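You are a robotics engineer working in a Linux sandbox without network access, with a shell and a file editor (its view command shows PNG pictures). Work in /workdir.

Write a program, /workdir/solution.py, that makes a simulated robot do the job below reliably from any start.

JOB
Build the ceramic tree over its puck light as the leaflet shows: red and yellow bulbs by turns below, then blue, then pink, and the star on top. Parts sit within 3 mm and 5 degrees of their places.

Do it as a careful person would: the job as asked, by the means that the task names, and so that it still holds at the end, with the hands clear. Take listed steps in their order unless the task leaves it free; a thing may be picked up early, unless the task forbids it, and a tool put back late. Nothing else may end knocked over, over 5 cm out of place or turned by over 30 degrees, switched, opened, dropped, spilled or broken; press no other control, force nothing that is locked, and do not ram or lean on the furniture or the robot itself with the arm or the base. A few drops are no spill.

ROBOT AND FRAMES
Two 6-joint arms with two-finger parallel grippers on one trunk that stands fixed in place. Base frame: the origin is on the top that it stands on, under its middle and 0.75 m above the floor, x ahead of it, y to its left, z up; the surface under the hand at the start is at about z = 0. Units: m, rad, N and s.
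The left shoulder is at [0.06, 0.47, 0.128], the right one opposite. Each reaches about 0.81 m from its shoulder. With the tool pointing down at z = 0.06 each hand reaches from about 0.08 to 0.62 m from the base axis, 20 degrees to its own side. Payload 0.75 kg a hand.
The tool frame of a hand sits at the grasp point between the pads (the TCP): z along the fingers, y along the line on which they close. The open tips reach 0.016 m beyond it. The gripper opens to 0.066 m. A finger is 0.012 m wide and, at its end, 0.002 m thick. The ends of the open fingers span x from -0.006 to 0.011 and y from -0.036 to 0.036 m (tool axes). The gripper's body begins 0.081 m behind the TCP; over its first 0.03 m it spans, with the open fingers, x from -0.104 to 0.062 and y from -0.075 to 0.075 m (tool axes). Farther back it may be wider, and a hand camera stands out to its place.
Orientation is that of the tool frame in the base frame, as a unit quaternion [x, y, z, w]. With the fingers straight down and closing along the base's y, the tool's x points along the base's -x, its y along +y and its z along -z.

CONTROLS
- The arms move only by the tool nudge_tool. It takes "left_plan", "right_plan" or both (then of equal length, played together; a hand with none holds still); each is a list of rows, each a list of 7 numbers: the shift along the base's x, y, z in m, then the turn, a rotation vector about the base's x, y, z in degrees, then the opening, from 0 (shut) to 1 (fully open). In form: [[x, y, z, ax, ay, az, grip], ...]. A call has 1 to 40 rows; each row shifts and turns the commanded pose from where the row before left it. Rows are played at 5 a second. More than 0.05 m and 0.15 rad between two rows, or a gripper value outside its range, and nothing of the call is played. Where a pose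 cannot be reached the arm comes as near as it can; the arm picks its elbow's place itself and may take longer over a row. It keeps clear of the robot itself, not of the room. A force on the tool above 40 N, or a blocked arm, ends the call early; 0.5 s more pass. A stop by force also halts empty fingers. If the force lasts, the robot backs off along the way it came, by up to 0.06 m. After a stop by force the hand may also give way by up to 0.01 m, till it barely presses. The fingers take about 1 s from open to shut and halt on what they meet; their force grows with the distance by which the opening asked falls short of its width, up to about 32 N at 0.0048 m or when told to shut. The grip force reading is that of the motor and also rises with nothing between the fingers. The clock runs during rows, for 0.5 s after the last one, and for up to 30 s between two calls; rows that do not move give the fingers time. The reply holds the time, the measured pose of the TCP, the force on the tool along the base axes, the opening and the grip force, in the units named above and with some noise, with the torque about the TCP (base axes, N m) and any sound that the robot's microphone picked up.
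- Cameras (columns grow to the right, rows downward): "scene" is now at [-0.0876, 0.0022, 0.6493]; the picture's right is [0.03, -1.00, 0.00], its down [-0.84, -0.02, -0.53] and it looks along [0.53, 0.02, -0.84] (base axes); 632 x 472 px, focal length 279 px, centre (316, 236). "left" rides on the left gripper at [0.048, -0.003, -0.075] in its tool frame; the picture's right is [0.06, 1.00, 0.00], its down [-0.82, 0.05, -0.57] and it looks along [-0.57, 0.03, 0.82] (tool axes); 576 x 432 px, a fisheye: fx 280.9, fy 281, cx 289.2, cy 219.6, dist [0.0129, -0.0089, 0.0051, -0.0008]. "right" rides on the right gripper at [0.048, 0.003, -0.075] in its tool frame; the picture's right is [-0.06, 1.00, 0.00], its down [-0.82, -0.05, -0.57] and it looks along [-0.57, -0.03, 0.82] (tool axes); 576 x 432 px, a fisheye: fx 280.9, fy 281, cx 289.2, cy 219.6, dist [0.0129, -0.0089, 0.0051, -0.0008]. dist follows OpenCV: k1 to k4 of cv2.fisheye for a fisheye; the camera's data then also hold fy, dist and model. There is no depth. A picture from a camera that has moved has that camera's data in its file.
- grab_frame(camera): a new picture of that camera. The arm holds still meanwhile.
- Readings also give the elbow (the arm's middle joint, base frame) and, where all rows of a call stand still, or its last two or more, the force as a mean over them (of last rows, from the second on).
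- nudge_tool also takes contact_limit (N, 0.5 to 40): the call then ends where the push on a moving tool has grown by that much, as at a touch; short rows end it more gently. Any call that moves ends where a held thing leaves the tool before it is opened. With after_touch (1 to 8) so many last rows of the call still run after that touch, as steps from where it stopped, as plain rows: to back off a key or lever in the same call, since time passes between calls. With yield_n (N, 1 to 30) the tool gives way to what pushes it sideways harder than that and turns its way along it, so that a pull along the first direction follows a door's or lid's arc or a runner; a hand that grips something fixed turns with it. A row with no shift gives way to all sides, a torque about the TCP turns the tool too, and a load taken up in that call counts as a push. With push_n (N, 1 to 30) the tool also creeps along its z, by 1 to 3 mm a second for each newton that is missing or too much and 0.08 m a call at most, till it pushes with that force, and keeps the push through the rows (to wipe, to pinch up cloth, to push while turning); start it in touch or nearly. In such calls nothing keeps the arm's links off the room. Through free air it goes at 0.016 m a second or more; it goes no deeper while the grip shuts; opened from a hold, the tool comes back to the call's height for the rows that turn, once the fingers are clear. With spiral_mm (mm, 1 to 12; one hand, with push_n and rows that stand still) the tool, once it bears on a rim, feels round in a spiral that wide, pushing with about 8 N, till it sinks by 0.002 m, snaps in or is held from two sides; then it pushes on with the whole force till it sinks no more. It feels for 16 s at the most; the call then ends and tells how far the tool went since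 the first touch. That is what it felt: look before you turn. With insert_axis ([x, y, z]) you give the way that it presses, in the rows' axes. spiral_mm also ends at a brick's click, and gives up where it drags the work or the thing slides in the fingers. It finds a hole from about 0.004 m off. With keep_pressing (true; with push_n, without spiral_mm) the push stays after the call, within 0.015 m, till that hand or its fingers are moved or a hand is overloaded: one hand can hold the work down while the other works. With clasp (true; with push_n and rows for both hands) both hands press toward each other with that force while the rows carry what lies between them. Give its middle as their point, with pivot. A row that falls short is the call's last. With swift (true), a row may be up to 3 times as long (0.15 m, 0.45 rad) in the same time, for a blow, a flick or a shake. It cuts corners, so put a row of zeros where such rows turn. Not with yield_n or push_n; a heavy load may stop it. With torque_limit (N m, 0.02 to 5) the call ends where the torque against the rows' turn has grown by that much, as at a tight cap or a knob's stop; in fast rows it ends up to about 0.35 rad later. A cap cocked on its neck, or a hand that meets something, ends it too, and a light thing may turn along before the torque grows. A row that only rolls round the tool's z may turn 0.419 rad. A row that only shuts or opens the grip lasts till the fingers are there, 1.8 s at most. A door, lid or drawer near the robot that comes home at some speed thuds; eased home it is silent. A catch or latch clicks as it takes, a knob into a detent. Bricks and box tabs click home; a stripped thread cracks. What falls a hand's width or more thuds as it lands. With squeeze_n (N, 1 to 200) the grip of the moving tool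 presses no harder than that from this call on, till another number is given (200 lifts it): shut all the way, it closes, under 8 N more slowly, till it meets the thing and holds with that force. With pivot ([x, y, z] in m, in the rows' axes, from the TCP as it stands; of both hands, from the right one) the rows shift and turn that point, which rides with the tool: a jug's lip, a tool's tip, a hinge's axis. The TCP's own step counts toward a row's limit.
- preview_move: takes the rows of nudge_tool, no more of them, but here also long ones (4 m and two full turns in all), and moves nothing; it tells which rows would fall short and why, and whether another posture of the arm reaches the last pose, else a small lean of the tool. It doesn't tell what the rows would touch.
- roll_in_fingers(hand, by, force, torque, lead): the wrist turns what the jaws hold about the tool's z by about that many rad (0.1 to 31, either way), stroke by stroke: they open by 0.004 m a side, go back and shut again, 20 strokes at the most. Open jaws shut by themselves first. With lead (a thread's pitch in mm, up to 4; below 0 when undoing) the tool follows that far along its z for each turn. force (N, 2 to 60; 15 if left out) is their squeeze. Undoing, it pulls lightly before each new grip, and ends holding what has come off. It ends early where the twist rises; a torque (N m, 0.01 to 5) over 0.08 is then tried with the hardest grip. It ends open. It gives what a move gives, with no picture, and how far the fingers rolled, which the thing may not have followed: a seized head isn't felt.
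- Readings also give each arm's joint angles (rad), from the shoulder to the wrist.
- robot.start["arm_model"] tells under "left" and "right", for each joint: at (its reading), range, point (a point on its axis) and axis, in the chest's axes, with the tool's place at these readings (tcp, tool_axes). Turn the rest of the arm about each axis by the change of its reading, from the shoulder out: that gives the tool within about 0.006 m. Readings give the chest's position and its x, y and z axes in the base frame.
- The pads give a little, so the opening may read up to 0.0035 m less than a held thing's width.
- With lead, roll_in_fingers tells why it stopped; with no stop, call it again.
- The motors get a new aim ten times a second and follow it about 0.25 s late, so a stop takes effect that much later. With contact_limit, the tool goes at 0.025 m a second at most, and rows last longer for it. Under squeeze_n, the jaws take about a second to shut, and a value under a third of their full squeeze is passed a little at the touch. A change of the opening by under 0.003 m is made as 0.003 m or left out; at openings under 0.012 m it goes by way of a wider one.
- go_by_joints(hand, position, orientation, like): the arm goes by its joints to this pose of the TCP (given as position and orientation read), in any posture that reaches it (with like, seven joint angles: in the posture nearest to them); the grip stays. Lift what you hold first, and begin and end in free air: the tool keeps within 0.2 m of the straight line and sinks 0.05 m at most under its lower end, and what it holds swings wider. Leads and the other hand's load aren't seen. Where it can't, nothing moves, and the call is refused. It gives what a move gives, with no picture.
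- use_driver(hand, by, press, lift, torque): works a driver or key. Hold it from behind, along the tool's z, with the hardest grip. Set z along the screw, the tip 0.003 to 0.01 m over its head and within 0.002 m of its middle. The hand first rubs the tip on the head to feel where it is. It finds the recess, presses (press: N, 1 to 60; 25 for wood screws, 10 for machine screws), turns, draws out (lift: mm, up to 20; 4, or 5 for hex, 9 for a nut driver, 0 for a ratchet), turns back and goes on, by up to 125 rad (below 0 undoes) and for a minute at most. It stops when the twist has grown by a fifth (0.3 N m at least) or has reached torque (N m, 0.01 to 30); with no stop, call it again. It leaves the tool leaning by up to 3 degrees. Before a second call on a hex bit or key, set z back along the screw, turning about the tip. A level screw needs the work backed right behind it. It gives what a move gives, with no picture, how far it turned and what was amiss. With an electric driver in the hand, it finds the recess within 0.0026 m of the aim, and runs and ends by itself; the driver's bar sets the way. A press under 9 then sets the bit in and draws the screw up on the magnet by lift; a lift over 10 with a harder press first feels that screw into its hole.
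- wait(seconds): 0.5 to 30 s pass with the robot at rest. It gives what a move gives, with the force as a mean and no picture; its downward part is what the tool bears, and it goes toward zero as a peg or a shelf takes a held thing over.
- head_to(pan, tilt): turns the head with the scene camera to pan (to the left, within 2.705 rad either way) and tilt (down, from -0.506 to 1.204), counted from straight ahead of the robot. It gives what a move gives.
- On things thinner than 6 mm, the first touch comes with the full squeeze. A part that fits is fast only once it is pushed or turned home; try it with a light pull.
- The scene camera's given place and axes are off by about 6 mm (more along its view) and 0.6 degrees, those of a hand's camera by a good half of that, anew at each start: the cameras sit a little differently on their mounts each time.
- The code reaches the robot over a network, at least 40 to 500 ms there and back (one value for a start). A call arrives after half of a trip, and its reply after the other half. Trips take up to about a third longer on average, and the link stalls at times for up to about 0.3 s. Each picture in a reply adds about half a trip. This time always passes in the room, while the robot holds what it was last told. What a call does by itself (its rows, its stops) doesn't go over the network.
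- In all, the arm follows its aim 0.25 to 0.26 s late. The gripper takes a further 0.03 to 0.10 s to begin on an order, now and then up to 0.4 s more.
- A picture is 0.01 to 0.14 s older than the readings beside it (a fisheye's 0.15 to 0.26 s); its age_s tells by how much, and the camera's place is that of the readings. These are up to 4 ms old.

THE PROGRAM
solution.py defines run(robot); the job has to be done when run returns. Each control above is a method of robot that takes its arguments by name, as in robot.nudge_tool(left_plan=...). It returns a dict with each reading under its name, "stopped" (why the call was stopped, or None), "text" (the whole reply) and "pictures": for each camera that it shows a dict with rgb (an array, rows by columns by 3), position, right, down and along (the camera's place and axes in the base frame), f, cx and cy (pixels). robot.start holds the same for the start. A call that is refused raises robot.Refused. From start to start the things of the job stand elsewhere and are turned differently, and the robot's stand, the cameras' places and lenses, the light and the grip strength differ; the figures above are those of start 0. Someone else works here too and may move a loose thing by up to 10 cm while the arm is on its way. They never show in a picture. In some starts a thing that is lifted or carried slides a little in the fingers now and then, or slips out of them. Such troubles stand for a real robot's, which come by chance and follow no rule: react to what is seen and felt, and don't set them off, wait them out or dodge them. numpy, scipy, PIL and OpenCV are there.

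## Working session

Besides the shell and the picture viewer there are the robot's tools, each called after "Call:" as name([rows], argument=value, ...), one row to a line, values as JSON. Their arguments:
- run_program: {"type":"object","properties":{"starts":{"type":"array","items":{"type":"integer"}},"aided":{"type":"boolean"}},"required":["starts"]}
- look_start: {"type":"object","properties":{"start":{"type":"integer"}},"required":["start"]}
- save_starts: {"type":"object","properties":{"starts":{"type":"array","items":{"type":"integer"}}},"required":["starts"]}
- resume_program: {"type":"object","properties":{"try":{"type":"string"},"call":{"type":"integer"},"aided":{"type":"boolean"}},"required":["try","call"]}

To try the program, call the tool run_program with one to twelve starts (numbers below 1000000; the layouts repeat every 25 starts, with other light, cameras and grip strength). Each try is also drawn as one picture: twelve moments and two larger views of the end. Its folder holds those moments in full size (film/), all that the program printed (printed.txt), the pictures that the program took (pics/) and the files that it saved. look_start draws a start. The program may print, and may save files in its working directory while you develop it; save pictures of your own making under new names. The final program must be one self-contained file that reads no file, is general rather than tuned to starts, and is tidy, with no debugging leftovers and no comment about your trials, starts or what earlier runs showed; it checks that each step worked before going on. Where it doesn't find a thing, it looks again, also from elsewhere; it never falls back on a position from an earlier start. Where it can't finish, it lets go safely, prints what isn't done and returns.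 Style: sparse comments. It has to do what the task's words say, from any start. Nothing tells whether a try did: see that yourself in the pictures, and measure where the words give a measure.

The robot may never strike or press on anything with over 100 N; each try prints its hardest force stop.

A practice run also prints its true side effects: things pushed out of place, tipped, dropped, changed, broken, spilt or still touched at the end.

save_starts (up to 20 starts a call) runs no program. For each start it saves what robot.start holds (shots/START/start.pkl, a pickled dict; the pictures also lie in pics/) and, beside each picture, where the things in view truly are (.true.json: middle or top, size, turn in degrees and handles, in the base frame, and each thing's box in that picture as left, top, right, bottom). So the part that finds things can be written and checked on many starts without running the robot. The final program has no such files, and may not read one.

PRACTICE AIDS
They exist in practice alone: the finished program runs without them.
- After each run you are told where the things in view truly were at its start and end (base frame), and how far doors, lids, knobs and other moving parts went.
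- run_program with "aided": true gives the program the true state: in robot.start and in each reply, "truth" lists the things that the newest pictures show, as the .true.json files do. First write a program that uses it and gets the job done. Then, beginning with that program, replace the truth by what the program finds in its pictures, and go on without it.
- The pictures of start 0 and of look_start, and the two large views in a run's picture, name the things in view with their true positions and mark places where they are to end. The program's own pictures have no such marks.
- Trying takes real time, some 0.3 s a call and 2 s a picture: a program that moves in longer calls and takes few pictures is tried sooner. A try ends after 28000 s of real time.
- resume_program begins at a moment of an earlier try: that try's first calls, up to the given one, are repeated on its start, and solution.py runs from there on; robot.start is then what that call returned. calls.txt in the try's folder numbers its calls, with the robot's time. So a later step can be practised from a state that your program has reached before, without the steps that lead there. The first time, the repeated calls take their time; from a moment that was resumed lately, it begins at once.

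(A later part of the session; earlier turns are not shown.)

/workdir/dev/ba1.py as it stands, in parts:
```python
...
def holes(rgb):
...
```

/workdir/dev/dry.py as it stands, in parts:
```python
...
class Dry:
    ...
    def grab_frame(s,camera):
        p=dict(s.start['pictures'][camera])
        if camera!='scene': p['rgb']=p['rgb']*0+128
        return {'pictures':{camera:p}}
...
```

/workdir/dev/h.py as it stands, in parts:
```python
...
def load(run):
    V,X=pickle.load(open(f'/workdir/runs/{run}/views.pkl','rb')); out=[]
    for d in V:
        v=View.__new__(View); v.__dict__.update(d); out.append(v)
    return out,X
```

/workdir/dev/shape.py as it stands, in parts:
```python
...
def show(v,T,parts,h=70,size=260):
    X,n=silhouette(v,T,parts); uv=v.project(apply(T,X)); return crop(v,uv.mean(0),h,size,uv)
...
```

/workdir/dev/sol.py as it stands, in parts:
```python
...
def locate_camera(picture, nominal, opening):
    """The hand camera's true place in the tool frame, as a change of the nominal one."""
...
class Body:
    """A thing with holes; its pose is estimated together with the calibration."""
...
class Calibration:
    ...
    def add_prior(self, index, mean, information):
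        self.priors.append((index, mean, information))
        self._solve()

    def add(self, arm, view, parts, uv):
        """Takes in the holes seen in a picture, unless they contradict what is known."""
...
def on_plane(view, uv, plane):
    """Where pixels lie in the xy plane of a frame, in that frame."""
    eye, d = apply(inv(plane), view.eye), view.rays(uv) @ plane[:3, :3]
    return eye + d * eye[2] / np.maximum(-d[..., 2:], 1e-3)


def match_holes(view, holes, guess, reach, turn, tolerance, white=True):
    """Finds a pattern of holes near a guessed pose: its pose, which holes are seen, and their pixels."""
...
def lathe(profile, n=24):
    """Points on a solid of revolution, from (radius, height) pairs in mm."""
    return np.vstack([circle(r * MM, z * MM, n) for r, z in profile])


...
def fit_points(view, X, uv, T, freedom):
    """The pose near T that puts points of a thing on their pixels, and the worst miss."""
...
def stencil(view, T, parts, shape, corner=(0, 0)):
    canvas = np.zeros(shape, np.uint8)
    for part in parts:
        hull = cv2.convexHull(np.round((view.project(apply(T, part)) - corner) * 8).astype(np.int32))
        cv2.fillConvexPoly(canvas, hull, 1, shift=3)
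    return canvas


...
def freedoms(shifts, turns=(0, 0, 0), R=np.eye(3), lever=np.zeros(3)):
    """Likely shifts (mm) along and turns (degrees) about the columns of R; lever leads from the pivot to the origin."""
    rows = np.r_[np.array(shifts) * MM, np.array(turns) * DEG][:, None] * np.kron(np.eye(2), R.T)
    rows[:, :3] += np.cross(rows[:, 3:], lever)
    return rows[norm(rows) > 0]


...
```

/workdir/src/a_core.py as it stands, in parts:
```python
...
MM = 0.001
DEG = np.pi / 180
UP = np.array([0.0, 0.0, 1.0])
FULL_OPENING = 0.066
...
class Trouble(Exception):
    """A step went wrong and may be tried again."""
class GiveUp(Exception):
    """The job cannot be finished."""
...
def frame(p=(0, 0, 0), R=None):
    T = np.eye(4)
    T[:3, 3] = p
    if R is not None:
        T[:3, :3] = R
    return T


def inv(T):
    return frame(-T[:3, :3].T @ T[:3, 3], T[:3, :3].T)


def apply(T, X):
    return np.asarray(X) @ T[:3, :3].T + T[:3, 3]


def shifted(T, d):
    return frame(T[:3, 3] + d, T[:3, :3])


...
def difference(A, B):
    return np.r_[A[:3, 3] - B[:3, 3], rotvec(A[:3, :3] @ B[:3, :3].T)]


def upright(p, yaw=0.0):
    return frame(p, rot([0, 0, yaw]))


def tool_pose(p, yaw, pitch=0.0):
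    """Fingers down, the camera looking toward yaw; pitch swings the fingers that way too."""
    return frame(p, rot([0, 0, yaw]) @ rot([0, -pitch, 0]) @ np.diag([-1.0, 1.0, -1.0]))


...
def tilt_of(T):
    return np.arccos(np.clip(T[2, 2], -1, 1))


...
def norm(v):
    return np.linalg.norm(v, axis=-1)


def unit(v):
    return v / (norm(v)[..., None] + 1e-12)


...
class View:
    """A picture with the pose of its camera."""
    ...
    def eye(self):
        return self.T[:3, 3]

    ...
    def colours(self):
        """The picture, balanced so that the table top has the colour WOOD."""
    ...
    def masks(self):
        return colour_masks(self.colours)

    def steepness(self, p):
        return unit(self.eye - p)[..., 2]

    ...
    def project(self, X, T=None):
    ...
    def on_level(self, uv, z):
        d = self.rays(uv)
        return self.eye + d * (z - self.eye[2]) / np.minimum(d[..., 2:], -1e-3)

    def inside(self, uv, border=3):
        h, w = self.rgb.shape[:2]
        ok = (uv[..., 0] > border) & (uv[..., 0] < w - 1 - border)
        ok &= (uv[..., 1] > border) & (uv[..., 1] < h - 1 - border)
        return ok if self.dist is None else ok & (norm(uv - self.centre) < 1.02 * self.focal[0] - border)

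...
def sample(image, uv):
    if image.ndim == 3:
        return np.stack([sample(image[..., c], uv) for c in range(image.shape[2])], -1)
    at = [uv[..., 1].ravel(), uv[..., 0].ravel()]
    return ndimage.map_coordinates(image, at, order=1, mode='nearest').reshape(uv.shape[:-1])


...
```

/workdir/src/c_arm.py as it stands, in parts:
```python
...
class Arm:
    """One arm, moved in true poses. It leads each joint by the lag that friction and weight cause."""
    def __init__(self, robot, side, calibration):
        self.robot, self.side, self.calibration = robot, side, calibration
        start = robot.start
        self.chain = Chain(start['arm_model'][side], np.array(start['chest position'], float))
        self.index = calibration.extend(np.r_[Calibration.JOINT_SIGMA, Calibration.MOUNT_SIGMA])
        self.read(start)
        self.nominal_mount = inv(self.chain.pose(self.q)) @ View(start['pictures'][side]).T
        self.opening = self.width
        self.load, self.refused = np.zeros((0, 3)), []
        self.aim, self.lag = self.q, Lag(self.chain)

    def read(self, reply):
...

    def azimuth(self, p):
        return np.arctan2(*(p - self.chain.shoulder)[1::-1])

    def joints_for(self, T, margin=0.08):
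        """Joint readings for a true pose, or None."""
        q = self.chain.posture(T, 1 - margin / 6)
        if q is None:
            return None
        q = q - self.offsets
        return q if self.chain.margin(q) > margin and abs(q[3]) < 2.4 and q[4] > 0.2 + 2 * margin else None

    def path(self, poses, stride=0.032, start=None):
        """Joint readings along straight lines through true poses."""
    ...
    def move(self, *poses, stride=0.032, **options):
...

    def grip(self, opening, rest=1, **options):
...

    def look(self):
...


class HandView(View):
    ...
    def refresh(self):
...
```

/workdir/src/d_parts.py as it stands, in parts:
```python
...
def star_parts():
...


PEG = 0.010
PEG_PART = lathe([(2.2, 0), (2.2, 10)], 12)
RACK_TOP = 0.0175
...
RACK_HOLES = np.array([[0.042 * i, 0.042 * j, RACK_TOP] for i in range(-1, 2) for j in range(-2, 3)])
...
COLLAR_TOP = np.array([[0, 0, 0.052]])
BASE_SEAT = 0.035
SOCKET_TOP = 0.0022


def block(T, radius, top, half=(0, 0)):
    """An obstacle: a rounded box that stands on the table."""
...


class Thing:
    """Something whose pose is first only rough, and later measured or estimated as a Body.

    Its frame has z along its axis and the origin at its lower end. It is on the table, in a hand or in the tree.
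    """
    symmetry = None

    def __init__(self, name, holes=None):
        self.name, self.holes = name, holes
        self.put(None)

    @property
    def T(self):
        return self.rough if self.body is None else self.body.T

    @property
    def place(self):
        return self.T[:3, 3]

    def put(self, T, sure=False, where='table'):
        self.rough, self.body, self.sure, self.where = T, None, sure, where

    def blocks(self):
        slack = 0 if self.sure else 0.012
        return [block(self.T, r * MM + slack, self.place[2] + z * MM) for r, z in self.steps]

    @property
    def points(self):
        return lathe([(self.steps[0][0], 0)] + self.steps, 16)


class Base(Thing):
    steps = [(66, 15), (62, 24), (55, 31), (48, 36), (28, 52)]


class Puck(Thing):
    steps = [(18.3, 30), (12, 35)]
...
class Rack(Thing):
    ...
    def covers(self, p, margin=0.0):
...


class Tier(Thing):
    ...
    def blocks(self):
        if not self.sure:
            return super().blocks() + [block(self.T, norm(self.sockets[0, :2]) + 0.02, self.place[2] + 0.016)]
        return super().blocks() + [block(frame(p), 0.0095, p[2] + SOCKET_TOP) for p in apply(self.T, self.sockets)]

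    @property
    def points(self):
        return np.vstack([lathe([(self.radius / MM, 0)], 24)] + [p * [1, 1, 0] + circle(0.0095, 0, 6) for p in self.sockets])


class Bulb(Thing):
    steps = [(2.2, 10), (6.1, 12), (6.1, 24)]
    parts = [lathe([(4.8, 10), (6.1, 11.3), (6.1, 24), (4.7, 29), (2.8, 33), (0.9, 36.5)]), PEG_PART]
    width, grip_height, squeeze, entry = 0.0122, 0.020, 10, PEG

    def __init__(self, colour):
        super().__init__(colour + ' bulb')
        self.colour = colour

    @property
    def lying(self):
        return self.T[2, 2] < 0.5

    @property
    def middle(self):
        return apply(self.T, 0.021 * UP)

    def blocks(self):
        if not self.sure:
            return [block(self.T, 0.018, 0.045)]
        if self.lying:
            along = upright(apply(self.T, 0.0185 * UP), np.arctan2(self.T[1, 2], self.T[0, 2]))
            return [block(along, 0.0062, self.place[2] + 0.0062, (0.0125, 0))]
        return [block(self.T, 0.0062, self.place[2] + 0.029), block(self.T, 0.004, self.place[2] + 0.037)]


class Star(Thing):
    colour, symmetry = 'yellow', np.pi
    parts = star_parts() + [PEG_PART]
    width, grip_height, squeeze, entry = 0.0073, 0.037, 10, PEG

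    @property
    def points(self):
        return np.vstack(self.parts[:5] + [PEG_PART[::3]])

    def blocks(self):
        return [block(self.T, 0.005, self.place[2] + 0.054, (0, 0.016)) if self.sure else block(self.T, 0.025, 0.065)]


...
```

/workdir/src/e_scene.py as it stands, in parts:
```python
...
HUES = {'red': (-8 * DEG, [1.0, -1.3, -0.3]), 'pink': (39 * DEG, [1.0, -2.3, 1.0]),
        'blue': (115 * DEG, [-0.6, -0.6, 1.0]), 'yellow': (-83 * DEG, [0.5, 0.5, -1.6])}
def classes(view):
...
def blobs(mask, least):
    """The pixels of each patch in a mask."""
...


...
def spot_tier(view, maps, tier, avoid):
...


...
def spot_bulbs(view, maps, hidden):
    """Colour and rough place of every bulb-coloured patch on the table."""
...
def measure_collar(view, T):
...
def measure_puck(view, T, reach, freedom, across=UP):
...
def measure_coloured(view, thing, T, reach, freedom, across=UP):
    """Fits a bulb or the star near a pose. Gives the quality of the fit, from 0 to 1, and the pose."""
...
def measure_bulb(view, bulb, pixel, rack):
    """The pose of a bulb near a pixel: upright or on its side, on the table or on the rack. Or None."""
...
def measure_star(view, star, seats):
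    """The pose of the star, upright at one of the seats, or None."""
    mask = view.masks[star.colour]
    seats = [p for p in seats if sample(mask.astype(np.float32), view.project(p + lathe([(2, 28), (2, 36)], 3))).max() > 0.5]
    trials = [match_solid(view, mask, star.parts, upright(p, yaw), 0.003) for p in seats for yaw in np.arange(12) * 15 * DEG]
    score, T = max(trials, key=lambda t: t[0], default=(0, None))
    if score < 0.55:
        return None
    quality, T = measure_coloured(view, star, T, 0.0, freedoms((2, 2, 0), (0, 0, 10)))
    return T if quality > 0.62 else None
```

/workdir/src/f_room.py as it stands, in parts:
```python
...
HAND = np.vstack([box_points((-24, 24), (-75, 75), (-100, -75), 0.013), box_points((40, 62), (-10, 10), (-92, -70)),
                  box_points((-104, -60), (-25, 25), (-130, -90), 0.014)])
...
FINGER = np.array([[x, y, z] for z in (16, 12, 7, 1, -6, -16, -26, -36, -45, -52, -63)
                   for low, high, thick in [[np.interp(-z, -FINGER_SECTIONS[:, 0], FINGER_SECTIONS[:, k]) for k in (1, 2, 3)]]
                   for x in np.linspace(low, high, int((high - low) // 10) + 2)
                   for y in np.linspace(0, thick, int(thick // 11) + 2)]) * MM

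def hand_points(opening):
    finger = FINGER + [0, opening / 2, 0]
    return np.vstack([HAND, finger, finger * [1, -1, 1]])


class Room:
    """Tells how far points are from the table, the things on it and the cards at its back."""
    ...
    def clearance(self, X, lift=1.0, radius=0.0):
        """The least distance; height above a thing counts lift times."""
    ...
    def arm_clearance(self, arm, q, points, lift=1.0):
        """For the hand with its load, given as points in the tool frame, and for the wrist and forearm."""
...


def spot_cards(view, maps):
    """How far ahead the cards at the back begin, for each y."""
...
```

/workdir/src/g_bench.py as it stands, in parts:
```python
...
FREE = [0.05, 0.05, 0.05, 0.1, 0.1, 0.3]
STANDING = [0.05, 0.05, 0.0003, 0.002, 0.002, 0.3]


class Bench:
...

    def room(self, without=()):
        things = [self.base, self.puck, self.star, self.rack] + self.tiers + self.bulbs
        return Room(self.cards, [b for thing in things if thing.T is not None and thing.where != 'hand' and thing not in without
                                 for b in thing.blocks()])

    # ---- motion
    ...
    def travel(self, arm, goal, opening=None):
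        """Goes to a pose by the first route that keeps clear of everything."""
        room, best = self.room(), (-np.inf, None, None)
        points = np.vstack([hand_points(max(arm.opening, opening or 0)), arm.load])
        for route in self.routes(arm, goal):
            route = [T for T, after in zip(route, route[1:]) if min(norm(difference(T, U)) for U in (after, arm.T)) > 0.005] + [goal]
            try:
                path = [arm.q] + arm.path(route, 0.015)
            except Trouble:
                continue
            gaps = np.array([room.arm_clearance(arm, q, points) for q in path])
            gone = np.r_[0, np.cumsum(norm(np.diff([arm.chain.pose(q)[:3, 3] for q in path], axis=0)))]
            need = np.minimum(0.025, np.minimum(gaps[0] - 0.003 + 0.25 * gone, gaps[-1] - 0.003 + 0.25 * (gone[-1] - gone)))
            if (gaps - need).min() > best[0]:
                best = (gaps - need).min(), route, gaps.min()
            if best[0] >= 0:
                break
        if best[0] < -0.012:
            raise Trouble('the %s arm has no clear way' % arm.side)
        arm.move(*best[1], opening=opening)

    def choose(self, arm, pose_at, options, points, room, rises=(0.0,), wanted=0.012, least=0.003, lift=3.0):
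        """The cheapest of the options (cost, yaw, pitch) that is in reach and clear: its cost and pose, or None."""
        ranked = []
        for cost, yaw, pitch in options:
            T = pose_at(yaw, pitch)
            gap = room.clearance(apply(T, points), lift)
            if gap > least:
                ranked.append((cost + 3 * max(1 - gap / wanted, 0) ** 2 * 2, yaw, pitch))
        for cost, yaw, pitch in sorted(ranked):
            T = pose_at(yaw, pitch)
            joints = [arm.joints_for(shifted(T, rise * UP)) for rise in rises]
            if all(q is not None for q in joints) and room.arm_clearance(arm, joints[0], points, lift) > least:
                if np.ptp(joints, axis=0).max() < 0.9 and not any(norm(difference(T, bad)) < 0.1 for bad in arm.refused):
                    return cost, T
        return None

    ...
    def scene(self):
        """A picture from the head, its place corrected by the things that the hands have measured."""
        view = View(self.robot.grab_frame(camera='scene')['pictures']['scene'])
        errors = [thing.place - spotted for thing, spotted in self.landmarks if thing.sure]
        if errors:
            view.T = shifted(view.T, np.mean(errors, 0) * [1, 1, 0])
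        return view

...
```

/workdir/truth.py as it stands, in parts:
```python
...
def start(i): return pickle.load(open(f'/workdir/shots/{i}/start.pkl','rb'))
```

View /workdir/v/a.png

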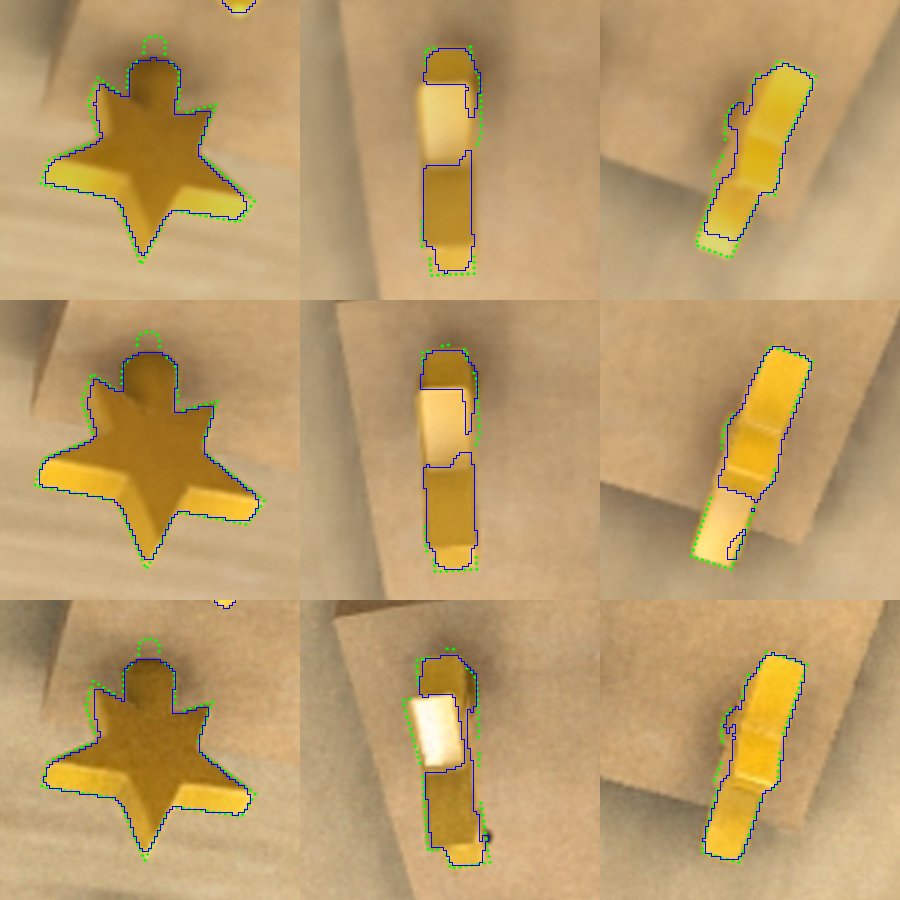

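```bash
cd /workdir && python3 - <<'E'
def sub(f,a,b,n=1):
    s=open(f).read(); assert a in s,(f,a); open(f,'w').write(s.replace(a,b) if n==0 else s.replace(a,b,n))
sub('src/e_scene.py','''    if score < 0.55:
        return None
    quality, T = measure_coloured(view, star, T, 0.0, freedoms((2, 2, 0), (0, 0, 10)))
    return T if quality > 0.62 else None''','''    if score < 0.55:
        return None
    quality, T = measure_coloured(view, star, T, 0.0, freedoms((2, 2, 0), (0, 0, 10)))
    return T if quality > 0.6 else None''')
sub('src/d_parts.py','''    symmetry = None

    def __init__(self, name, holes=None):''','''    symmetry, spins = SPINS[1], range(len(SPINS))

    def __init__(self, name, holes=None):''')
sub('src/d_parts.py','''SOCKET_TOP = 0.0022
''','''SOCKET_TOP = 0.0022
PAD = np.array([0.002, 0, 0.0105])
SPINS = (np.arange(30) * 12 + 6) * DEG
''')
sub('src/d_parts.py','''    symmetry, spins = SPINS[1], range(len(SPINS))
''','''    symmetry, spins = 12 * DEG, SPINS
    pitches = {0: 0, 10: 0.4, 20: 1.0, -15: 1.4, 28: 2.0, 35: 3.0, -28: 3.0, 45: 5.0}
''')
sub('src/d_parts.py','''    @property
    def points(self):
        return lathe([(self.steps[0][0], 0)] + self.steps, 16)
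''','''    @property
    def points(self):
        return lathe([(self.steps[0][0], 0)] + self.steps, 16)

    @property
    def hulls(self):
        return [Thing.points.fget(self)]

    @property
    def middle(self):
        return apply(self.T, self.steps[-1][1] * MM / 2 * UP)

    @property
    def opening(self):
        return self.width + 0.016 if self.width < 0.02 else FULL_OPENING

    def grasp(self, spin, pitch):
        """The tool's pose in the thing's frame."""
        T = tool_pose((0, 0, 0), spin, pitch * DEG)
        return shifted(T, self.grip_height * UP - T[:3, :3] @ PAD)

    def grasps(self):
        """Cost and the tool's poses, for each pitch of the hand."""
        return [(cost, [self.grasp(spin, pitch) for spin in self.spins]) for pitch, cost in self.pitches.items()]
''')
sub('src/d_parts.py','''        return super().blocks() + [block(frame(p), 0.0095, p[2] + SOCKET_TOP) for p in apply(self.T, self.sockets)]
''','''        return super().blocks() + [block(frame(p), 0.0095, p[2] + SOCKET_TOP) for p in apply(self.T, self.sockets)]

    @property
    def hulls(self):
        return [lathe([(self.radius / MM, 0), self.steps[-2]], 16), lathe([(self.width / 2 / MM, 0), self.steps[-1]], 12)]
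''')
sub('src/d_parts.py','''    parts = [lathe([(4.8, 10)''','''    parts = hulls = [lathe([(4.8, 10)''')
sub('src/d_parts.py','''    def blocks(self):
        if not self.sure:
            return [block(self.T, 0.018, 0.045)]''','''    def side_grasp(self, pitch):
        """A grasp of the lying bulb, raised until the fingertips just clear what it lies on."""
        T = self.grasp(np.pi * (pitch < 0), pitch)
        lowest = apply(T, FINGER)[:, 0].max()
        return shifted(T, [min(self.width / 2 - 0.001 - lowest, 0), 0, 0])

    def grasps(self):
        if not self.lying:
            return super().grasps()
        return [(cost, [self.side_grasp(pitch)]) for pitch, cost in {-42: 0, -48: 0.7, -37: 1.0, -54: 2.0}.items()]

    def blocks(self):
        if not self.sure:
            return [block(self.T, 0.018, 0.045)]''')
sub('src/d_parts.py','''    colour, symmetry = 'yellow', np.pi
    parts = star_parts() + [PEG_PART]
''','''    colour, symmetry, spins = 'yellow', np.pi, (np.pi / 2, -np.pi / 2)
    steps = [(20, 54)]
    parts = hulls = star_parts() + [PEG_PART]
''')
sub('src/c_arm.py','''        self.load, self.refused = np.zeros((0, 3)), []
''','''        self.thing, self.held, self.refused = None, None, []
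''')
sub('src/c_arm.py','''    def azimuth(self, p):''','''    @property
    def load(self):
        return np.zeros((0, 3)) if self.thing is None else apply(self.held, self.thing.points)

    def azimuth(self, p):''')
sub('src/f_room.py','''def hand_points(opening):
    finger = FINGER + [0, opening / 2, 0]
    return np.vstack([HAND, finger, finger * [1, -1, 1]])
''','''def finger_points(opening):
    finger = FINGER + [0, opening / 2, 0]
    return [finger, finger * [1, -1, 1]]


def hand_points(opening):
    return np.vstack([HAND] + finger_points(opening))
''')

s=open('src/g_bench.py').read()
head=s[:s.index('    def choose(self')]
head=head.replace('''    def room(self, without=()):
        things = [self.base, self.puck, self.star, self.rack] + self.tiers + self.bulbs
        return Room(self.cards, [b for thing in things if thing.T is not None and thing.where != 'hand' and thing not in without
                                 for b in thing.blocks()])
''','''    @property
    def things(self):
        every = [self.base, self.puck, self.star, self.rack] + self.tiers + self.bulbs
        return [thing for thing in every if thing.T is not None and thing.where != 'hand']

    def room(self, without=None):
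        return Room(self.cards, [b for thing in self.things if thing is not without for b in thing.blocks()])

    def other(self, arm):
        return self.left if arm is self.right else self.right

    def arms_for(self, p):
        return sorted((self.left, self.right), key=lambda arm: norm(p - arm.chain.shoulder) + 0.05 * (arm is self.left))

    def loose(self, colour):
        return [bulb for bulb in self.bulbs if bulb.colour == colour and bulb.where == 'table']
''').replace('''        """Goes to a pose by the first route that keeps clear of everything."""
''','''        """Goes to a pose by the first route that keeps clear of everything."""
        if norm(goal[:3, 3] - self.parking(arm)[:3, 3]) > 0.01:
            self.park(self.other(arm))
''')
open('src/g_bench.py','w').write(head+'''    def rate(self, arm, T, points, room, rise=0.0, wanted=0.012, least=0.003, lift=3.0):
        """The cost of working at a pose: small where it is roomy and well in reach, infinite where it cannot be done."""
        gap = room.clearance(apply(T, points), lift)
        low = arm.joints_for(T) if gap > least else None
        high = arm.joints_for(shifted(T, rise * UP)) if rise and low is not None else low
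        if high is None or np.abs(high - low).max() > 0.9 or room.arm_clearance(arm, low, points, lift) <= least:
            return np.inf
        if any(norm(difference(T, bad) * [3, 3, 1, 1, 1, 1]) < 0.15 for bad in arm.refused):
            return np.inf
        return 6 * max(1 - gap / wanted, 0) ** 2 + 0.1 * abs(low[5]) + 2 * max(0.8 - high[2], 0) + max(0.7 - low[4], 0)

    def view_pose(self, arm, point, distance, turn=0.0, pitch=0.0):
        """A pose from which the hand's camera sees a point well, about so turned from the arm's own direction."""
        room, points, azimuth = self.room(), hand_points(FULL_OPENING), arm.azimuth(point)
        options = sorted((abs(a - turn) + 2 * abs(b - pitch) + 1500 * farther, a, b, farther) for farther in (0, 0.04, 0.08)
                         for a in range(turn - 120, turn + 121, 20) for b in range(-20, 41, 10))
        for _, a, b, farther in options:
            T = tool_pose(point, azimuth + a * DEG, b * DEG)
            T = shifted(T, -T[:3, :3] @ [0.012, 0, distance + farther])
            if self.rate(arm, T, points, room, least=0.03, lift=1) < np.inf:
                return T
        raise Trouble('the %s arm cannot look there' % arm.side)

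    def look_at(self, arm, point, distance, turn=0, pitch=0):
        self.travel(arm, self.view_pose(arm, point, distance, turn, pitch), FULL_OPENING)
        return arm.look()

    def parking(self, arm):
        return tool_pose(arm.chain.shoulder * [1, 0.96, 0] + [0.28, 0, 0.3], 0.0)

    def park(self, arm):
        if norm(arm.place - self.parking(arm)[:3, 3]) > 0.04:
            self.travel(arm, self.parking(arm))

    # ---- close looks

    def hidden(self, view, things, margin):
        """Where these things or the fingers are in a picture."""
        shape = view.rgb.shape[:2]
        canvas = np.zeros(shape, np.uint8)
        for thing in things:
            if (thing.middle - view.eye) @ view.T[:3, 2] > 0.05:
                canvas |= stencil(view, thing.T, thing.hulls, shape)
        if view.dist is not None:
            canvas |= stencil(view, view.tool, finger_points(view.width), shape)
        return cv2.dilate(canvas, np.ones((2 * margin + 1,) * 2)).astype(bool)

    def note_holes(self, view, thing, reach=0.012, least=2):
        """Refines the calibration and the pose of a thing by its holes. Tells whether they were seen."""
        tier = thing is not self.rack
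        turn = 15 * DEG if thing.sure or not tier else thing.symmetry / 2
        T, which, uv = match_holes(view, thing.holes, thing.T, reach, turn, 0.004 if thing.sure else 0.006, tier)
        if len(which) < least:
            return False
        if thing.body is None:
            thing.body = Body(self.calibration, T, FREE if T[2, 3] > 0.01 else STANDING if tier else FIXED)
        trials = [np.arange(len(which))] + [np.delete(np.arange(len(which)), k) for k in range(len(which)) if len(which) > 3]
        for keep in trials:
            if self.calibration.add(view.arm, view, [(thing.body, thing.holes[which[keep]])], uv[keep]):
                thing.sure = True
                view.refresh()
                return True
        if not thing.sure:
            thing.body = None
        return False

    def note_base(self, view):
        T = measure_collar(view, self.base.T)
        if T is None:
            return False
        self.base.body = self.base.body or Body(self.calibration, T, STANDING)
        self.base.sure = True
        return self.calibration.add(view.arm, view, [(self.base.body, COLLAR_TOP)], view.project(apply(T, COLLAR_TOP)))

    def note_star(self, view):
        T = measure_star(view, self.star, apply(self.rack.T, RACK_HOLES) - PEG * UP)
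        if T is not None:
            self.star.put(T, True)
            self.bulbs = [bulb for bulb in self.bulbs if bulb.sure or bulb.colour != 'yellow' or norm((bulb.place - T[:3, 3])[:2]) > 0.028]
        return T is not None

    def note_bulbs(self, view):
        """Brings the list of loose bulbs up to date with what a hand's camera sees from above."""
        hidden = self.hidden(view, [thing for thing in self.things if thing is not self.rack and
                                    (thing.where == 'tree' or not isinstance(thing, Bulb))], 3)

        def plain(p, radius):
            uv = view.project(p + lathe([(radius, 0), (radius / 2, 0)], 10))
            near = norm(p - view.eye) < 0.25 and view.steepness(p) > 0.8
            return near and view.inside(uv, 6).all() and not sample(hidden, uv).any()

        for colour in HUES:
            listed, seen = self.loose(colour), []
            for patch in blobs(view.masks[colour] & ~hidden, 25):
                pixel = patch.mean(0)
                place = view.on_level(pixel, 0.018)
                bulb = min(listed, key=lambda b: norm(view.project(b.middle) - pixel), default=None)
                miss = np.inf if bulb is None else norm(view.on_level(pixel, bulb.middle[2]) - bulb.middle)
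                if miss > (0.012 if bulb and bulb.sure else 0.035) or bulb in seen:
                    bulb = Bulb(colour)
                seen.append(bulb)
                if bulb.sure and miss < 0.004 or not plain(place, 13) or place[0] > np.interp(place[1], *self.cards):
                    continue
                T = measure_bulb(view, bulb, pixel, self.rack)
                if T is not None:
                    bulb.put(T, True)
                    if bulb not in self.bulbs:
                        self.bulbs.append(bulb)
            for bulb in listed:
                if bulb not in seen and plain(bulb.middle, 10 if bulb.sure else 25):
                    self.bulbs.remove(bulb)

    def sight(self, view, thing):
        """Measures a thing anew. Tells whether it was seen about where it is thought to be."""
        if isinstance(thing, Tier):
            if thing.sure and self.note_holes(view, thing):
                return True
            thing.put(thing.T, False, thing.where)
            return self.note_holes(view, thing, 0.05, 3)
        if thing is self.puck:
            T = measure_puck(view, thing.T, 0.035, freedoms((4, 4, 0)))
            thing.put(thing.T if T is None else T, T is not None)
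        elif thing.sure:
            turn = 10 if thing is self.star or thing.lying else 0
            quality, T = measure_coloured(view, thing, thing.T, 0.006, freedoms((3, 3, 0), (0, 0, turn)), view.T[:3, 2])
            if quality > thing.least_quality and view.steepness(thing.middle) > 0.6:
                quality, T = measure_coloured(view, thing, thing.T, 0.006, freedoms((3, 3, 0), (0, 0, turn)))
                thing.put(T)
            thing.sure = quality > thing.least_quality
        elif thing is self.star:
            self.note_star(view)
        else:
            self.note_bulbs(view)
        return thing.sure

    def inspect(self, thing):
        """Looks at a thing from above, and from other sides if need be. Tells whether it is there."""
        distance = 0.085 + 0.5 * getattr(thing, 'radius', 0)
        for arm in self.arms_for(thing.middle):
            for turn, pitch in ((0, 0), (70, 0), (-70, 10)):
                try:
                    view = self.look_at(arm, thing.middle, distance, turn, pitch)
                except Trouble:
                    break
                if self.sight(view, thing):
                    return True
                if thing not in self.things:
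                    return False
            else:
                break
        return False

    # ---- wide looks

    def scene(self):
        """A picture from the head, its place corrected by the things that the hands have measured."""
        self.park(self.left)
        self.park(self.right)
        view = View(self.robot.grab_frame(camera='scene')['pictures']['scene'])
        errors = [thing.place - spotted for thing, spotted in self.landmarks if thing.sure]
        if errors:
            view.T = shifted(view.T, np.mean(errors, 0) * [1, 1, 0])
        return view

    def wide_views(self):
        """Pictures from the head, then from the hands all over the table."""
        yield self.scene()
        for arm, x, y in ((self.right, 0.38, -0.18), (self.right, 0.18, -0.18), (self.right, 0.24, -0.4), (self.right, 0.42, -0.4),
                          (self.right, 0.02, -0.22), (self.left, 0.38, 0.08), (self.left, 0.18, 0.1), (self.left, 0.35, 0.33),
                          (self.left, 0.05, 0.22)):
            try:
                yield self.look_at(arm, np.array([x, y, 0]), 0.19)
            except Trouble:
                continue

    def spot(self, view):
        """Notes the rough places of all things whose places are not known."""
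        maps = classes(view)
        built = [thing for thing in self.things if thing.where == 'tree']
        maps['green'] &= ~self.hidden(view, built + [tier for tier in self.tiers if tier.sure], 5)
        for thing, finder in ((self.base, spot_base), (self.rack, spot_rack), (self.puck, spot_puck)):
            if thing.T is None:
                thing.put(finder(view, maps))
        for tier in self.tiers:
            if tier.T is None:
                taken = [(other.place, other.radius + 0.03) for other in self.tiers if other.T is not None]
                tier.put(spot_tier(view, maps, tier, taken))
        if view.dist is not None and self.rack.sure:
            self.note_bulbs(view)
        known = list(self.bulbs)
        for colour, place in spot_bulbs(view, maps, self.hidden(view, built + [self.star] * self.star.sure, 4)):
            near = [bulb for bulb in known if bulb.colour == colour and norm((bulb.middle - place)[:2]) < 0.03]
            if near:
                known.remove(min(near, key=lambda bulb: norm(bulb.middle - place)))
            elif self.room().clearance(place[None] + 0.08 * UP) > 0:
                self.bulbs.append(Bulb(colour))
                self.bulbs[-1].put(frame(place * [1, 1, 0]))

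    def find(self, thing):
        """Makes sure of the pose of the puck or a tier, searching for it if it is not where it was."""
        if thing.T is not None and self.inspect(thing):
            return
        thing.put(None)
        for view in self.wide_views():
            self.spot(view)
            if thing.T is not None and self.inspect(thing):
                return
            thing.put(None)
        raise GiveUp('the %s was not found' % thing.name)

    def inspect_bulbs(self):
        while True:
            bulb = min((bulb for bulb in self.bulbs if not bulb.sure), key=lambda b: norm(b.place - self.right.place), default=None)
            if bulb is None:
                return
            if not self.inspect(bulb) and bulb in self.bulbs:
                self.bulbs.remove(bulb)

    def find_bulbs(self, colour, count):
        """Makes sure of the poses of so many loose bulbs of a colour."""
        views = self.wide_views()
        self.inspect_bulbs()
        while len(self.loose(colour)) < count:
            view = next(views, None)
            if view is None:
                return
            self.spot(view)
            self.inspect_bulbs()
''')
sub('src/g_bench.py','''STANDING = [0.05, 0.05, 0.0003, 0.002, 0.002, 0.3]
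''','''STANDING = [0.05, 0.05, 0.0003, 0.002, 0.002, 0.3]
FIXED = [0.05, 0.05, 0.001, 0.002, 0.002, 0.3]
''')
sub('src/d_parts.py',"    width, grip_height, squeeze, entry = 0.0122, 0.020, 10, PEG\n","    width, grip_height, squeeze, entry, least_quality = 0.0122, 0.020, 10, PEG, 0.6\n")
sub('src/d_parts.py',"    width, grip_height, squeeze, entry = 0.0073, 0.037, 10, PEG\n","    width, grip_height, squeeze, entry, least_quality = 0.0073, 0.037, 10, PEG, 0.42\n")
E
cat > src/h_job.py <<'E'


# ---------------------------------------------------------------- picking and placing

RISE = 0.035


class Builder(Bench):
    """Takes things up and seats them. A seat is a function that gives the pose where a thing belongs."""

    def places(self, thing, goal, held):
        """The tool's poses that put a held thing at its goal."""
        return [goal @ upright((0, 0, 0), a) @ inv(held) for a in np.arange(0, 2 * np.pi - 0.01, thing.symmetry)]

    def best_place(self, arm, thing, goal, held, room):
        points = hand_points(thing.width + 0.008)
        return min(((self.rate(arm, T, points, room, RISE), T) for T in self.places(thing, goal, held)), key=lambda t: t[0])

    def plan(self, thing, goal, grasps=None):
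        """The cheapest way to take a thing so that it can be put at a goal: cost, arm and grasp."""
        room, points, best = self.room(thing), hand_points(thing.opening), (np.inf, None, None)
        slack = 0.003 * UP * getattr(thing, 'lying', False)
        arms = [arm for arm in self.arms_for(thing.place) if norm(thing.place - arm.chain.shoulder) < 0.8]
        for cost, poses in grasps or thing.grasps():
            for arm in arms:
                if cost >= best[0]:
                    return best
                placing = {}
                for picking, k in sorted((self.rate(arm, shifted(thing.T @ T, slack), points, room, RISE), k) for k, T in enumerate(poses)):
                    if cost + picking >= best[0]:
                        break
                    alike = k % round(thing.symmetry / (12 * DEG))
                    if alike not in placing:
                        placing[alike] = self.best_place(arm, thing, goal, inv(poses[k]), room)[0]
                    best = min(best, (cost + picking + placing[alike], arm, poses[k]), key=lambda t: t[0])
        return best

    def settle(self, arm, T, tolerance, point=PAD, tries=4):
        """Corrects the tool's pose until a point of it is within a level distance of where it should be."""
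        for _ in range(tries):
            miss = apply(T, point) - apply(arm.T, point)
            if norm(miss[:2]) < tolerance and abs(miss[2]) < 0.002:
                return
            arm.move(T, stride=0.008)

    def pick(self, thing, goal, grasps=None):
        """Takes a thing up and tells with which arm."""
        for _ in range(4):
            _, arm, grasp = self.plan(thing, goal, grasps)
            if arm is None:
                raise Trouble('no grasp of the %s lets it be put in place' % thing.name)
            planned = thing.T
            self.travel(arm, shifted(planned @ grasp, RISE * UP), thing.opening)
            if not self.sight(arm.look(), thing):
                raise Trouble('the %s is not where it was' % thing.name)
            if norm(difference(thing.T, planned) * [1, 1, 1, 0.02, 0.02, 0.02]) < 0.004:
                break
        T = thing.T @ grasp
        self.settle(arm, shifted(T, 0.026 * UP), 0.002)
        arm.move(shifted(T, 0.004 * UP), stride=0.008)
        self.settle(arm, T, 0.001, tries=2)
        held = inv(arm.T) @ thing.T
        pinched = apply(held, thing.grip_height * UP)
        arm.grip(0, squeeze_n=thing.squeeze)
        if abs(arm.width - thing.width) > 0.004:
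            thing.sure = False
            self.let_go(arm, thing.opening)
            raise Trouble('the %s was not caught' % thing.name)
        arm.thing, arm.held, thing.where = thing, shifted(held, [0, -pinched[1], 0]), 'hand'
        arm.move(shifted(T, 0.012 * UP), stride=0.005, free=False, rest=0)
        arm.move(shifted(T, RISE * UP), stride=0.012)
        return arm

    def let_go(self, arm, opening):
        arm.grip(opening, rest=2)
        arm.thing = None
        arm.move(shifted(arm.T, 0.012 * UP), shifted(arm.T, RISE * UP), stride=0.008)

    def measure_held(self, view):
        """Measures how the thing sits in the fingers."""
        arm, thing = view.arm, view.arm.thing
        T, axes = view.tool @ arm.held, view.tool[:3, :3]
        lever = T[:3, 3] - apply(view.tool, PAD)
        if isinstance(thing, Tier):
            guess, which, uv = match_holes(view, thing.sockets, T, 0.015, 12 * DEG, 0.006)
            freedom = np.vstack([freedoms((1.5, 0.5, 1.5), (0.7, 3, 0), axes, lever), freedoms((0, 0, 0), (0, 0, 3))])
            T = fit_points(view, thing.sockets[which], uv, T, freedom)[0] if len(which) else None
        elif thing is self.puck:
            T = measure_puck(view, T, 0.006, freedoms((2, 0.6, 1), (0, 0, 0), axes), axes[:, 2])
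        else:
            quality, T = measure_coloured(view, thing, T, 0.005, freedoms((1.5, 0.6, 1), (1, 3, 1), axes, lever), axes[:, 2])
            T = T if quality > thing.least_quality - 0.1 else None
        if T is not None:
            arm.held = inv(view.tool) @ T
        return T is not None

    def hover(self, arm, thing, goal):
        """Holds the thing over its goal, aside just so far that the camera sees past it."""
        cost, T = self.best_place(arm, thing, goal, arm.held, self.room())
        if cost == np.inf:
            raise Trouble('the %s cannot be put in place as it is held' % thing.name)
        above = shifted(T, (thing.entry + 0.018) * UP)
        if thing.entry == PEG:
            away, ring = -unit(T[:3, 0] * [1, 1, 0]), goal[:3, 3] + lathe([(6.5, 8)], 12)
            view = View(self.robot.start['pictures'][arm.side])
            for aside in np.arange(0, 0.025, 0.003):
                pose = shifted(above, aside * away)
                view.T = pose @ arm.mount
                if not sample(stencil(view, pose @ arm.held, thing.parts, view.rgb.shape[:2]), view.project(ring)).any():
                    above = pose
                    break
        self.travel(arm, above)
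        return inv(goal) @ T @ arm.held

    def aim(self, view, goal, tier, socket):
        """The goal of a peg, moved to where its socket is seen."""
        _, which, uv = match_holes(view, tier.holes[socket:socket + 1], tier.T, 0.003, 0, 0.003)
        if not len(which):
            return goal
        plane = tier.T @ frame(tier.holes[socket])
        return shifted(goal, plane[:3, :3] @ on_plane(view, uv[0], plane))

    def seat(self, arm, goal, socket=None):
        """Lowers the held thing into its place and lets go."""
        thing = arm.thing
        if isinstance(thing, Tier):
            self.measure_held(arm.look())
        spin = self.hover(arm, thing, goal)
        view = arm.look()
        if not self.measure_held(view) and not isinstance(thing, Tier):
            raise Trouble('the %s is not seen in the fingers' % thing.name)
        if socket:
            goal = self.aim(view, goal, *socket)
        T = goal @ spin @ inv(arm.held)
        foot = arm.held[:3, 3]
        arm.move(shifted(T, (thing.entry + 0.010) * UP), shifted(T, (thing.entry + 0.005) * UP), stride=0.008)
        self.settle(arm, shifted(T, (thing.entry + 0.003) * UP), 0.0006, foot)
        arm.move(shifted(T, 0.001 * UP), stride=0.003, free=False)
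        self.note('lowered', arm, T)
        self.let_go(arm, min(thing.width + 0.012, thing.opening))
        thing.put(goal @ spin, False, 'tree')
        return arm.look()
E
cat > dev/hooks.py <<'E'


# ---- development hooks
import pickle, time, traceback, sys
np.set_printoptions(precision=1, suppress=True, linewidth=190)
VIEWS, MOVES, LOG = [], [], open('log.txt', 'w', buffering=1)
def log(*a): print(*a, file=LOG)
def mm(v): return np.round(np.asarray(v) * 1000, 1)
def md(d): return np.round(np.r_[d[:3] * 1000, np.degrees(d[3:])], 1)
_look, _follow = Arm.look, Arm.follow
def _logged(self):
    v = _look(self)
    VIEWS.append(dict(tag=sys._getframe(1).f_code.co_name + '/' + sys._getframe(2).f_code.co_name, rgb=cv2.imencode('.png', v.rgb)[1], focal=v.focal, centre=v.centre, dist=v.dist, T=v.T, tool=v.tool,
                      width=v.width, side=self.side, q=v.q, held=self.held, thing=self.thing and self.thing.name, time=self.reply['time']))
    v.n = len(VIEWS) - 1; log(' view', v.n, VIEWS[-1]['tag'], self.side, self.reply['time']); return v
def _followed(self, path, *a, **k):
    q0 = self.q.copy()
    try: _follow(self, path, *a, **k)
    finally:
        e = difference(self.chain.pose(self.q), self.chain.pose(path[-1])) if path else np.zeros(6)
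        f = sys._getframe(2)
        MOVES.append(dict(side=self.side, q0=q0, path=path, aim=self.aim.copy(), q=self.q.copy(), free=k.get('free', True), thing=self.thing and self.thing.name, by=f.f_code.co_name, e=e, T=self.T, time=self.reply['time']))
        log('   move', f.f_code.co_name, self.side[0], mm(self.place), 'err', md(e), 'w %.1f' % (self.width * 1000), 'F', self.force, self.reply['time'], self.reply.get('sound') or '', self.reply['stopped'] or '')
Arm.look, Arm.follow = _logged, _followed
def wrap_log(cls, name, show):
    f = getattr(cls, name)
    def g(self, *a, **k):
        pre = show(self, a, None, None); r = f(self, *a, **k); log(' ', name, show(self, a, r, pre)); return r
    setattr(cls, name, g)
def _pose(t): return None if t.T is None else md(difference(t.T, np.eye(4)))
wrap_log(Bench, 'note_holes', lambda s, a, r, p: (a[1].name, r, round(getattr(s.calibration, 'misfit', 0)), _pose(a[1]), np.degrees(a[0].arm.offsets)))
wrap_log(Bench, 'note_base', lambda s, a, r, p: (r, round(getattr(s.calibration, 'misfit', 0)), _pose(s.base)))
wrap_log(Bench, 'sight', lambda s, a, r, p: a[1].T if r is None else (a[1].name, r, _pose(a[1]), 'moved', md(difference(a[1].T, p))))
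wrap_log(Builder, 'measure_held', lambda s, a, r, p: a[0].arm.held if r is None else (r, 'grip point', mm(apply(a[0].arm.held, a[0].arm.thing.grip_height * UP)), 'change', md(difference(a[0].arm.held, p))))
wrap_log(Builder, 'aim', lambda s, a, r, p: r is not None and mm(r[:3, 3] - a[1][:3, 3]))
wrap_log(Builder, 'plan', lambda s, a, r, p: r and (a[0].name, round(r[0], 2), r[1] and r[1].side, r[1] and round(180 - np.degrees(tilt_of(r[2])))))
def dump(extra=None):
    pickle.dump((VIEWS, dict(extra or {}, moves=MOVES)), open('views.pkl', 'wb'))
E
python3 - <<'E'
s=open('/workdir/dev/h.py').read()
s=s.replace("v.__dict__.update(d); out.append(v)","v.__dict__.update(d); out.append(v)\n        if v.rgb.ndim<3: v.rgb=cv2.imdecode(v.rgb,1)")
open('/workdir/dev/h.py','w').write(s)
E
cat > src/i_tree.py <<'E'


# ---------------------------------------------------------------- the job

class Job(Builder):
    def calibrate_cameras(self):
        for arm in (self.left, self.right):
            picture = self.robot.start['pictures'][arm.side]
            for _ in range(3):
                found = locate_camera(picture, arm.nominal_mount, arm.width)
                if found:
                    self.calibration.add_prior(arm.index[6:], *found)
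                    break
                self.travel(arm, tool_pose(arm.place * [0.8, 0.8, 1], 0.0))
                picture = self.robot.grab_frame(camera=arm.side)['pictures'][arm.side]

    def overview(self):
        for view in self.wide_views():
            if view.dist is None:
                self.cards = spot_cards(view, classes(view))
            self.spot(view)
            if all(thing.T is not None for thing in [self.base, self.rack, self.puck] + self.tiers):
                self.landmarks = [(thing, thing.place) for thing in (self.base, self.rack) if view.dist is None]
                return
        raise GiveUp('not all parts were found')

    def calibrate(self, arm):
        """Looks at the tier nearest to an arm from several sides, then at the base."""
        tier = min(self.tiers, key=lambda t: norm(t.place - arm.chain.shoulder) - 2 * t.radius)
        seen = 0
        for turn, pitch in ((0, 0), (70, 10), (-70, 10), (0, 30), (40, 0), (-40, 20), (110, 0), (-110, 0)):
            if self.sight(self.look_at(arm, tier.middle, 0.09 + 0.6 * tier.radius, turn, pitch), tier):
                seen += 1
            elif not tier.sure:
                self.find(tier)
            if seen == 4:
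                break
        self.measure_base(arm)

    def measure_base(self, arm):
        seen = 0
        for turn, pitch in ((0, 10), (60, 20), (-60, 20), (0, 30), (100, 0)):
            seen += self.note_base(self.look_at(arm, apply(self.base.T, COLLAR_TOP[0]), 0.07, turn, pitch))
            if seen == 2:
                return
        if not seen:
            raise GiveUp('the base was not seen from near')

    def survey_rack(self):
        arm, views = self.arms_for(self.rack.place)[0], []
        for turn, pitch, along in ((0, 0, 0), (80, 0, -0.04), (-80, 0, 0.04), (0, 30, 0), (40, 0, 0), (-40, 10, 0)):
            views.append(self.look_at(arm, apply(self.rack.T, [0, along, RACK_TOP]), 0.12, turn, pitch))
            views[-1].used = self.note_holes(views[-1], self.rack, 0.02, 3)
            if sum(view.used for view in views) == 3:
                break
        if not self.rack.sure:
            raise GiveUp('the rack was not seen from near')
        for view in views:
            view.refresh()
            if not self.star.sure:
                self.note_star(view)
        for bulb in self.loose('yellow'):
            if not self.star.sure and self.rack.covers(bulb.place, 0.02):
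                self.note_star(self.look_at(arm, bulb.middle, 0.08, -30, 20))
        for view in views:
            self.note_bulbs(view)
E
cat > dev/exp2.py <<'E'

def note(self, what, arm, T):
    log('  NOTE', what, md(difference(arm.T, T)))
    arm.look()
Builder.note = note

def run(robot):
    J = Job(robot); L, R = J.left, J.right
    try:
        J.calibrate_cameras(); J.overview()
        J.calibrate(L); J.calibrate(R); J.survey_rack(); J.inspect_bulbs()
        print([(b.colour, b.lying) for b in J.bulbs], J.star.sure, R.reply['time'])
        J.find(J.puck)
        goal = upright(J.base.place + BASE_SEAT * UP)
        arm = J.pick(J.puck, goal); v = J.seat(arm, goal); J.puck.sure = True
        line = R.azimuth(J.base.place) + np.pi / 2
        z = BASE_SEAT
        for tier in J.tiers:
            J.find(tier)
            goal = upright(J.base.place * [1, 1, 0] + z * UP, line)
            arm = J.pick(tier, goal); v = J.seat(arm, goal)
            J.sight(v, tier)
            for turn in (0, 70, -70):
                J.sight(J.look_at(R, tier.middle, 0.08 + 0.6 * tier.radius, turn, 10), tier)
            print(tier.name, arm.side, md(difference(tier.T, goal)), R.reply['time'])
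            z = tier.place[2] + tier.shoulder
            for k in range(2):
                bulbs = [b for b in J.loose(tier.colours[k]) if not b.lying]
                goal = tier.T @ frame(tier.sockets[k] + (SOCKET_TOP - PEG) * UP)
                b = bulbs[-k]
                arm = J.pick(b, goal); v = J.seat(arm, goal, (tier, k))
                q, T = measure_coloured(v, b, b.T, 0.005, freedoms((3, 3, 0))); b.sure = True
                print(b.name, round(q, 2), mm(T[:3, 3] - goal[:3, 3]), R.reply['time'])
        J.park(R)
    except Exception:
        traceback.print_exc()
    dump(dict(things={t.name: t.T for t in J.things}))
E
./mk.sh dev/exp2.py && cd dev && python3 dry.py 0 2>&1 | tail -8; cat /tmp/log.txt | tail -5
```

```text
    J.calibrate(L); J.calibrate(R); J.survey_rack(); J.inspect_bulbs()
    ~~~~~~~~~~~^^^
  File "/workdir/solution.py", line 1682, in calibrate
    self.find(tier)
    ~~~~~~~~~^^^^^^
  File "/workdir/solution.py", line 1486, in find
    raise GiveUp('the %s was not found' % thing.name)
solution.GiveUp: the large tier was not found
 view 13 look_at/wide_views left 55.9
   move travel l [361.9 324.5 190.9] err [ 1.1 -0.3  0.9 -0.1 -0.1 -0. ] w 66.0 F [ 0.  -0.1 -0.1] 58.8  
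 view 14 look_at/wide_views left 58.8
   move travel l [ 49.1 206.6 190.4] err [-0.5 -1.5  0.4 -0.3  0.1  0. ] w 66.0 F [ 0.  -0.1 -0.1] 61.9  
 view 15 look_at/wide_views left 61.9
```

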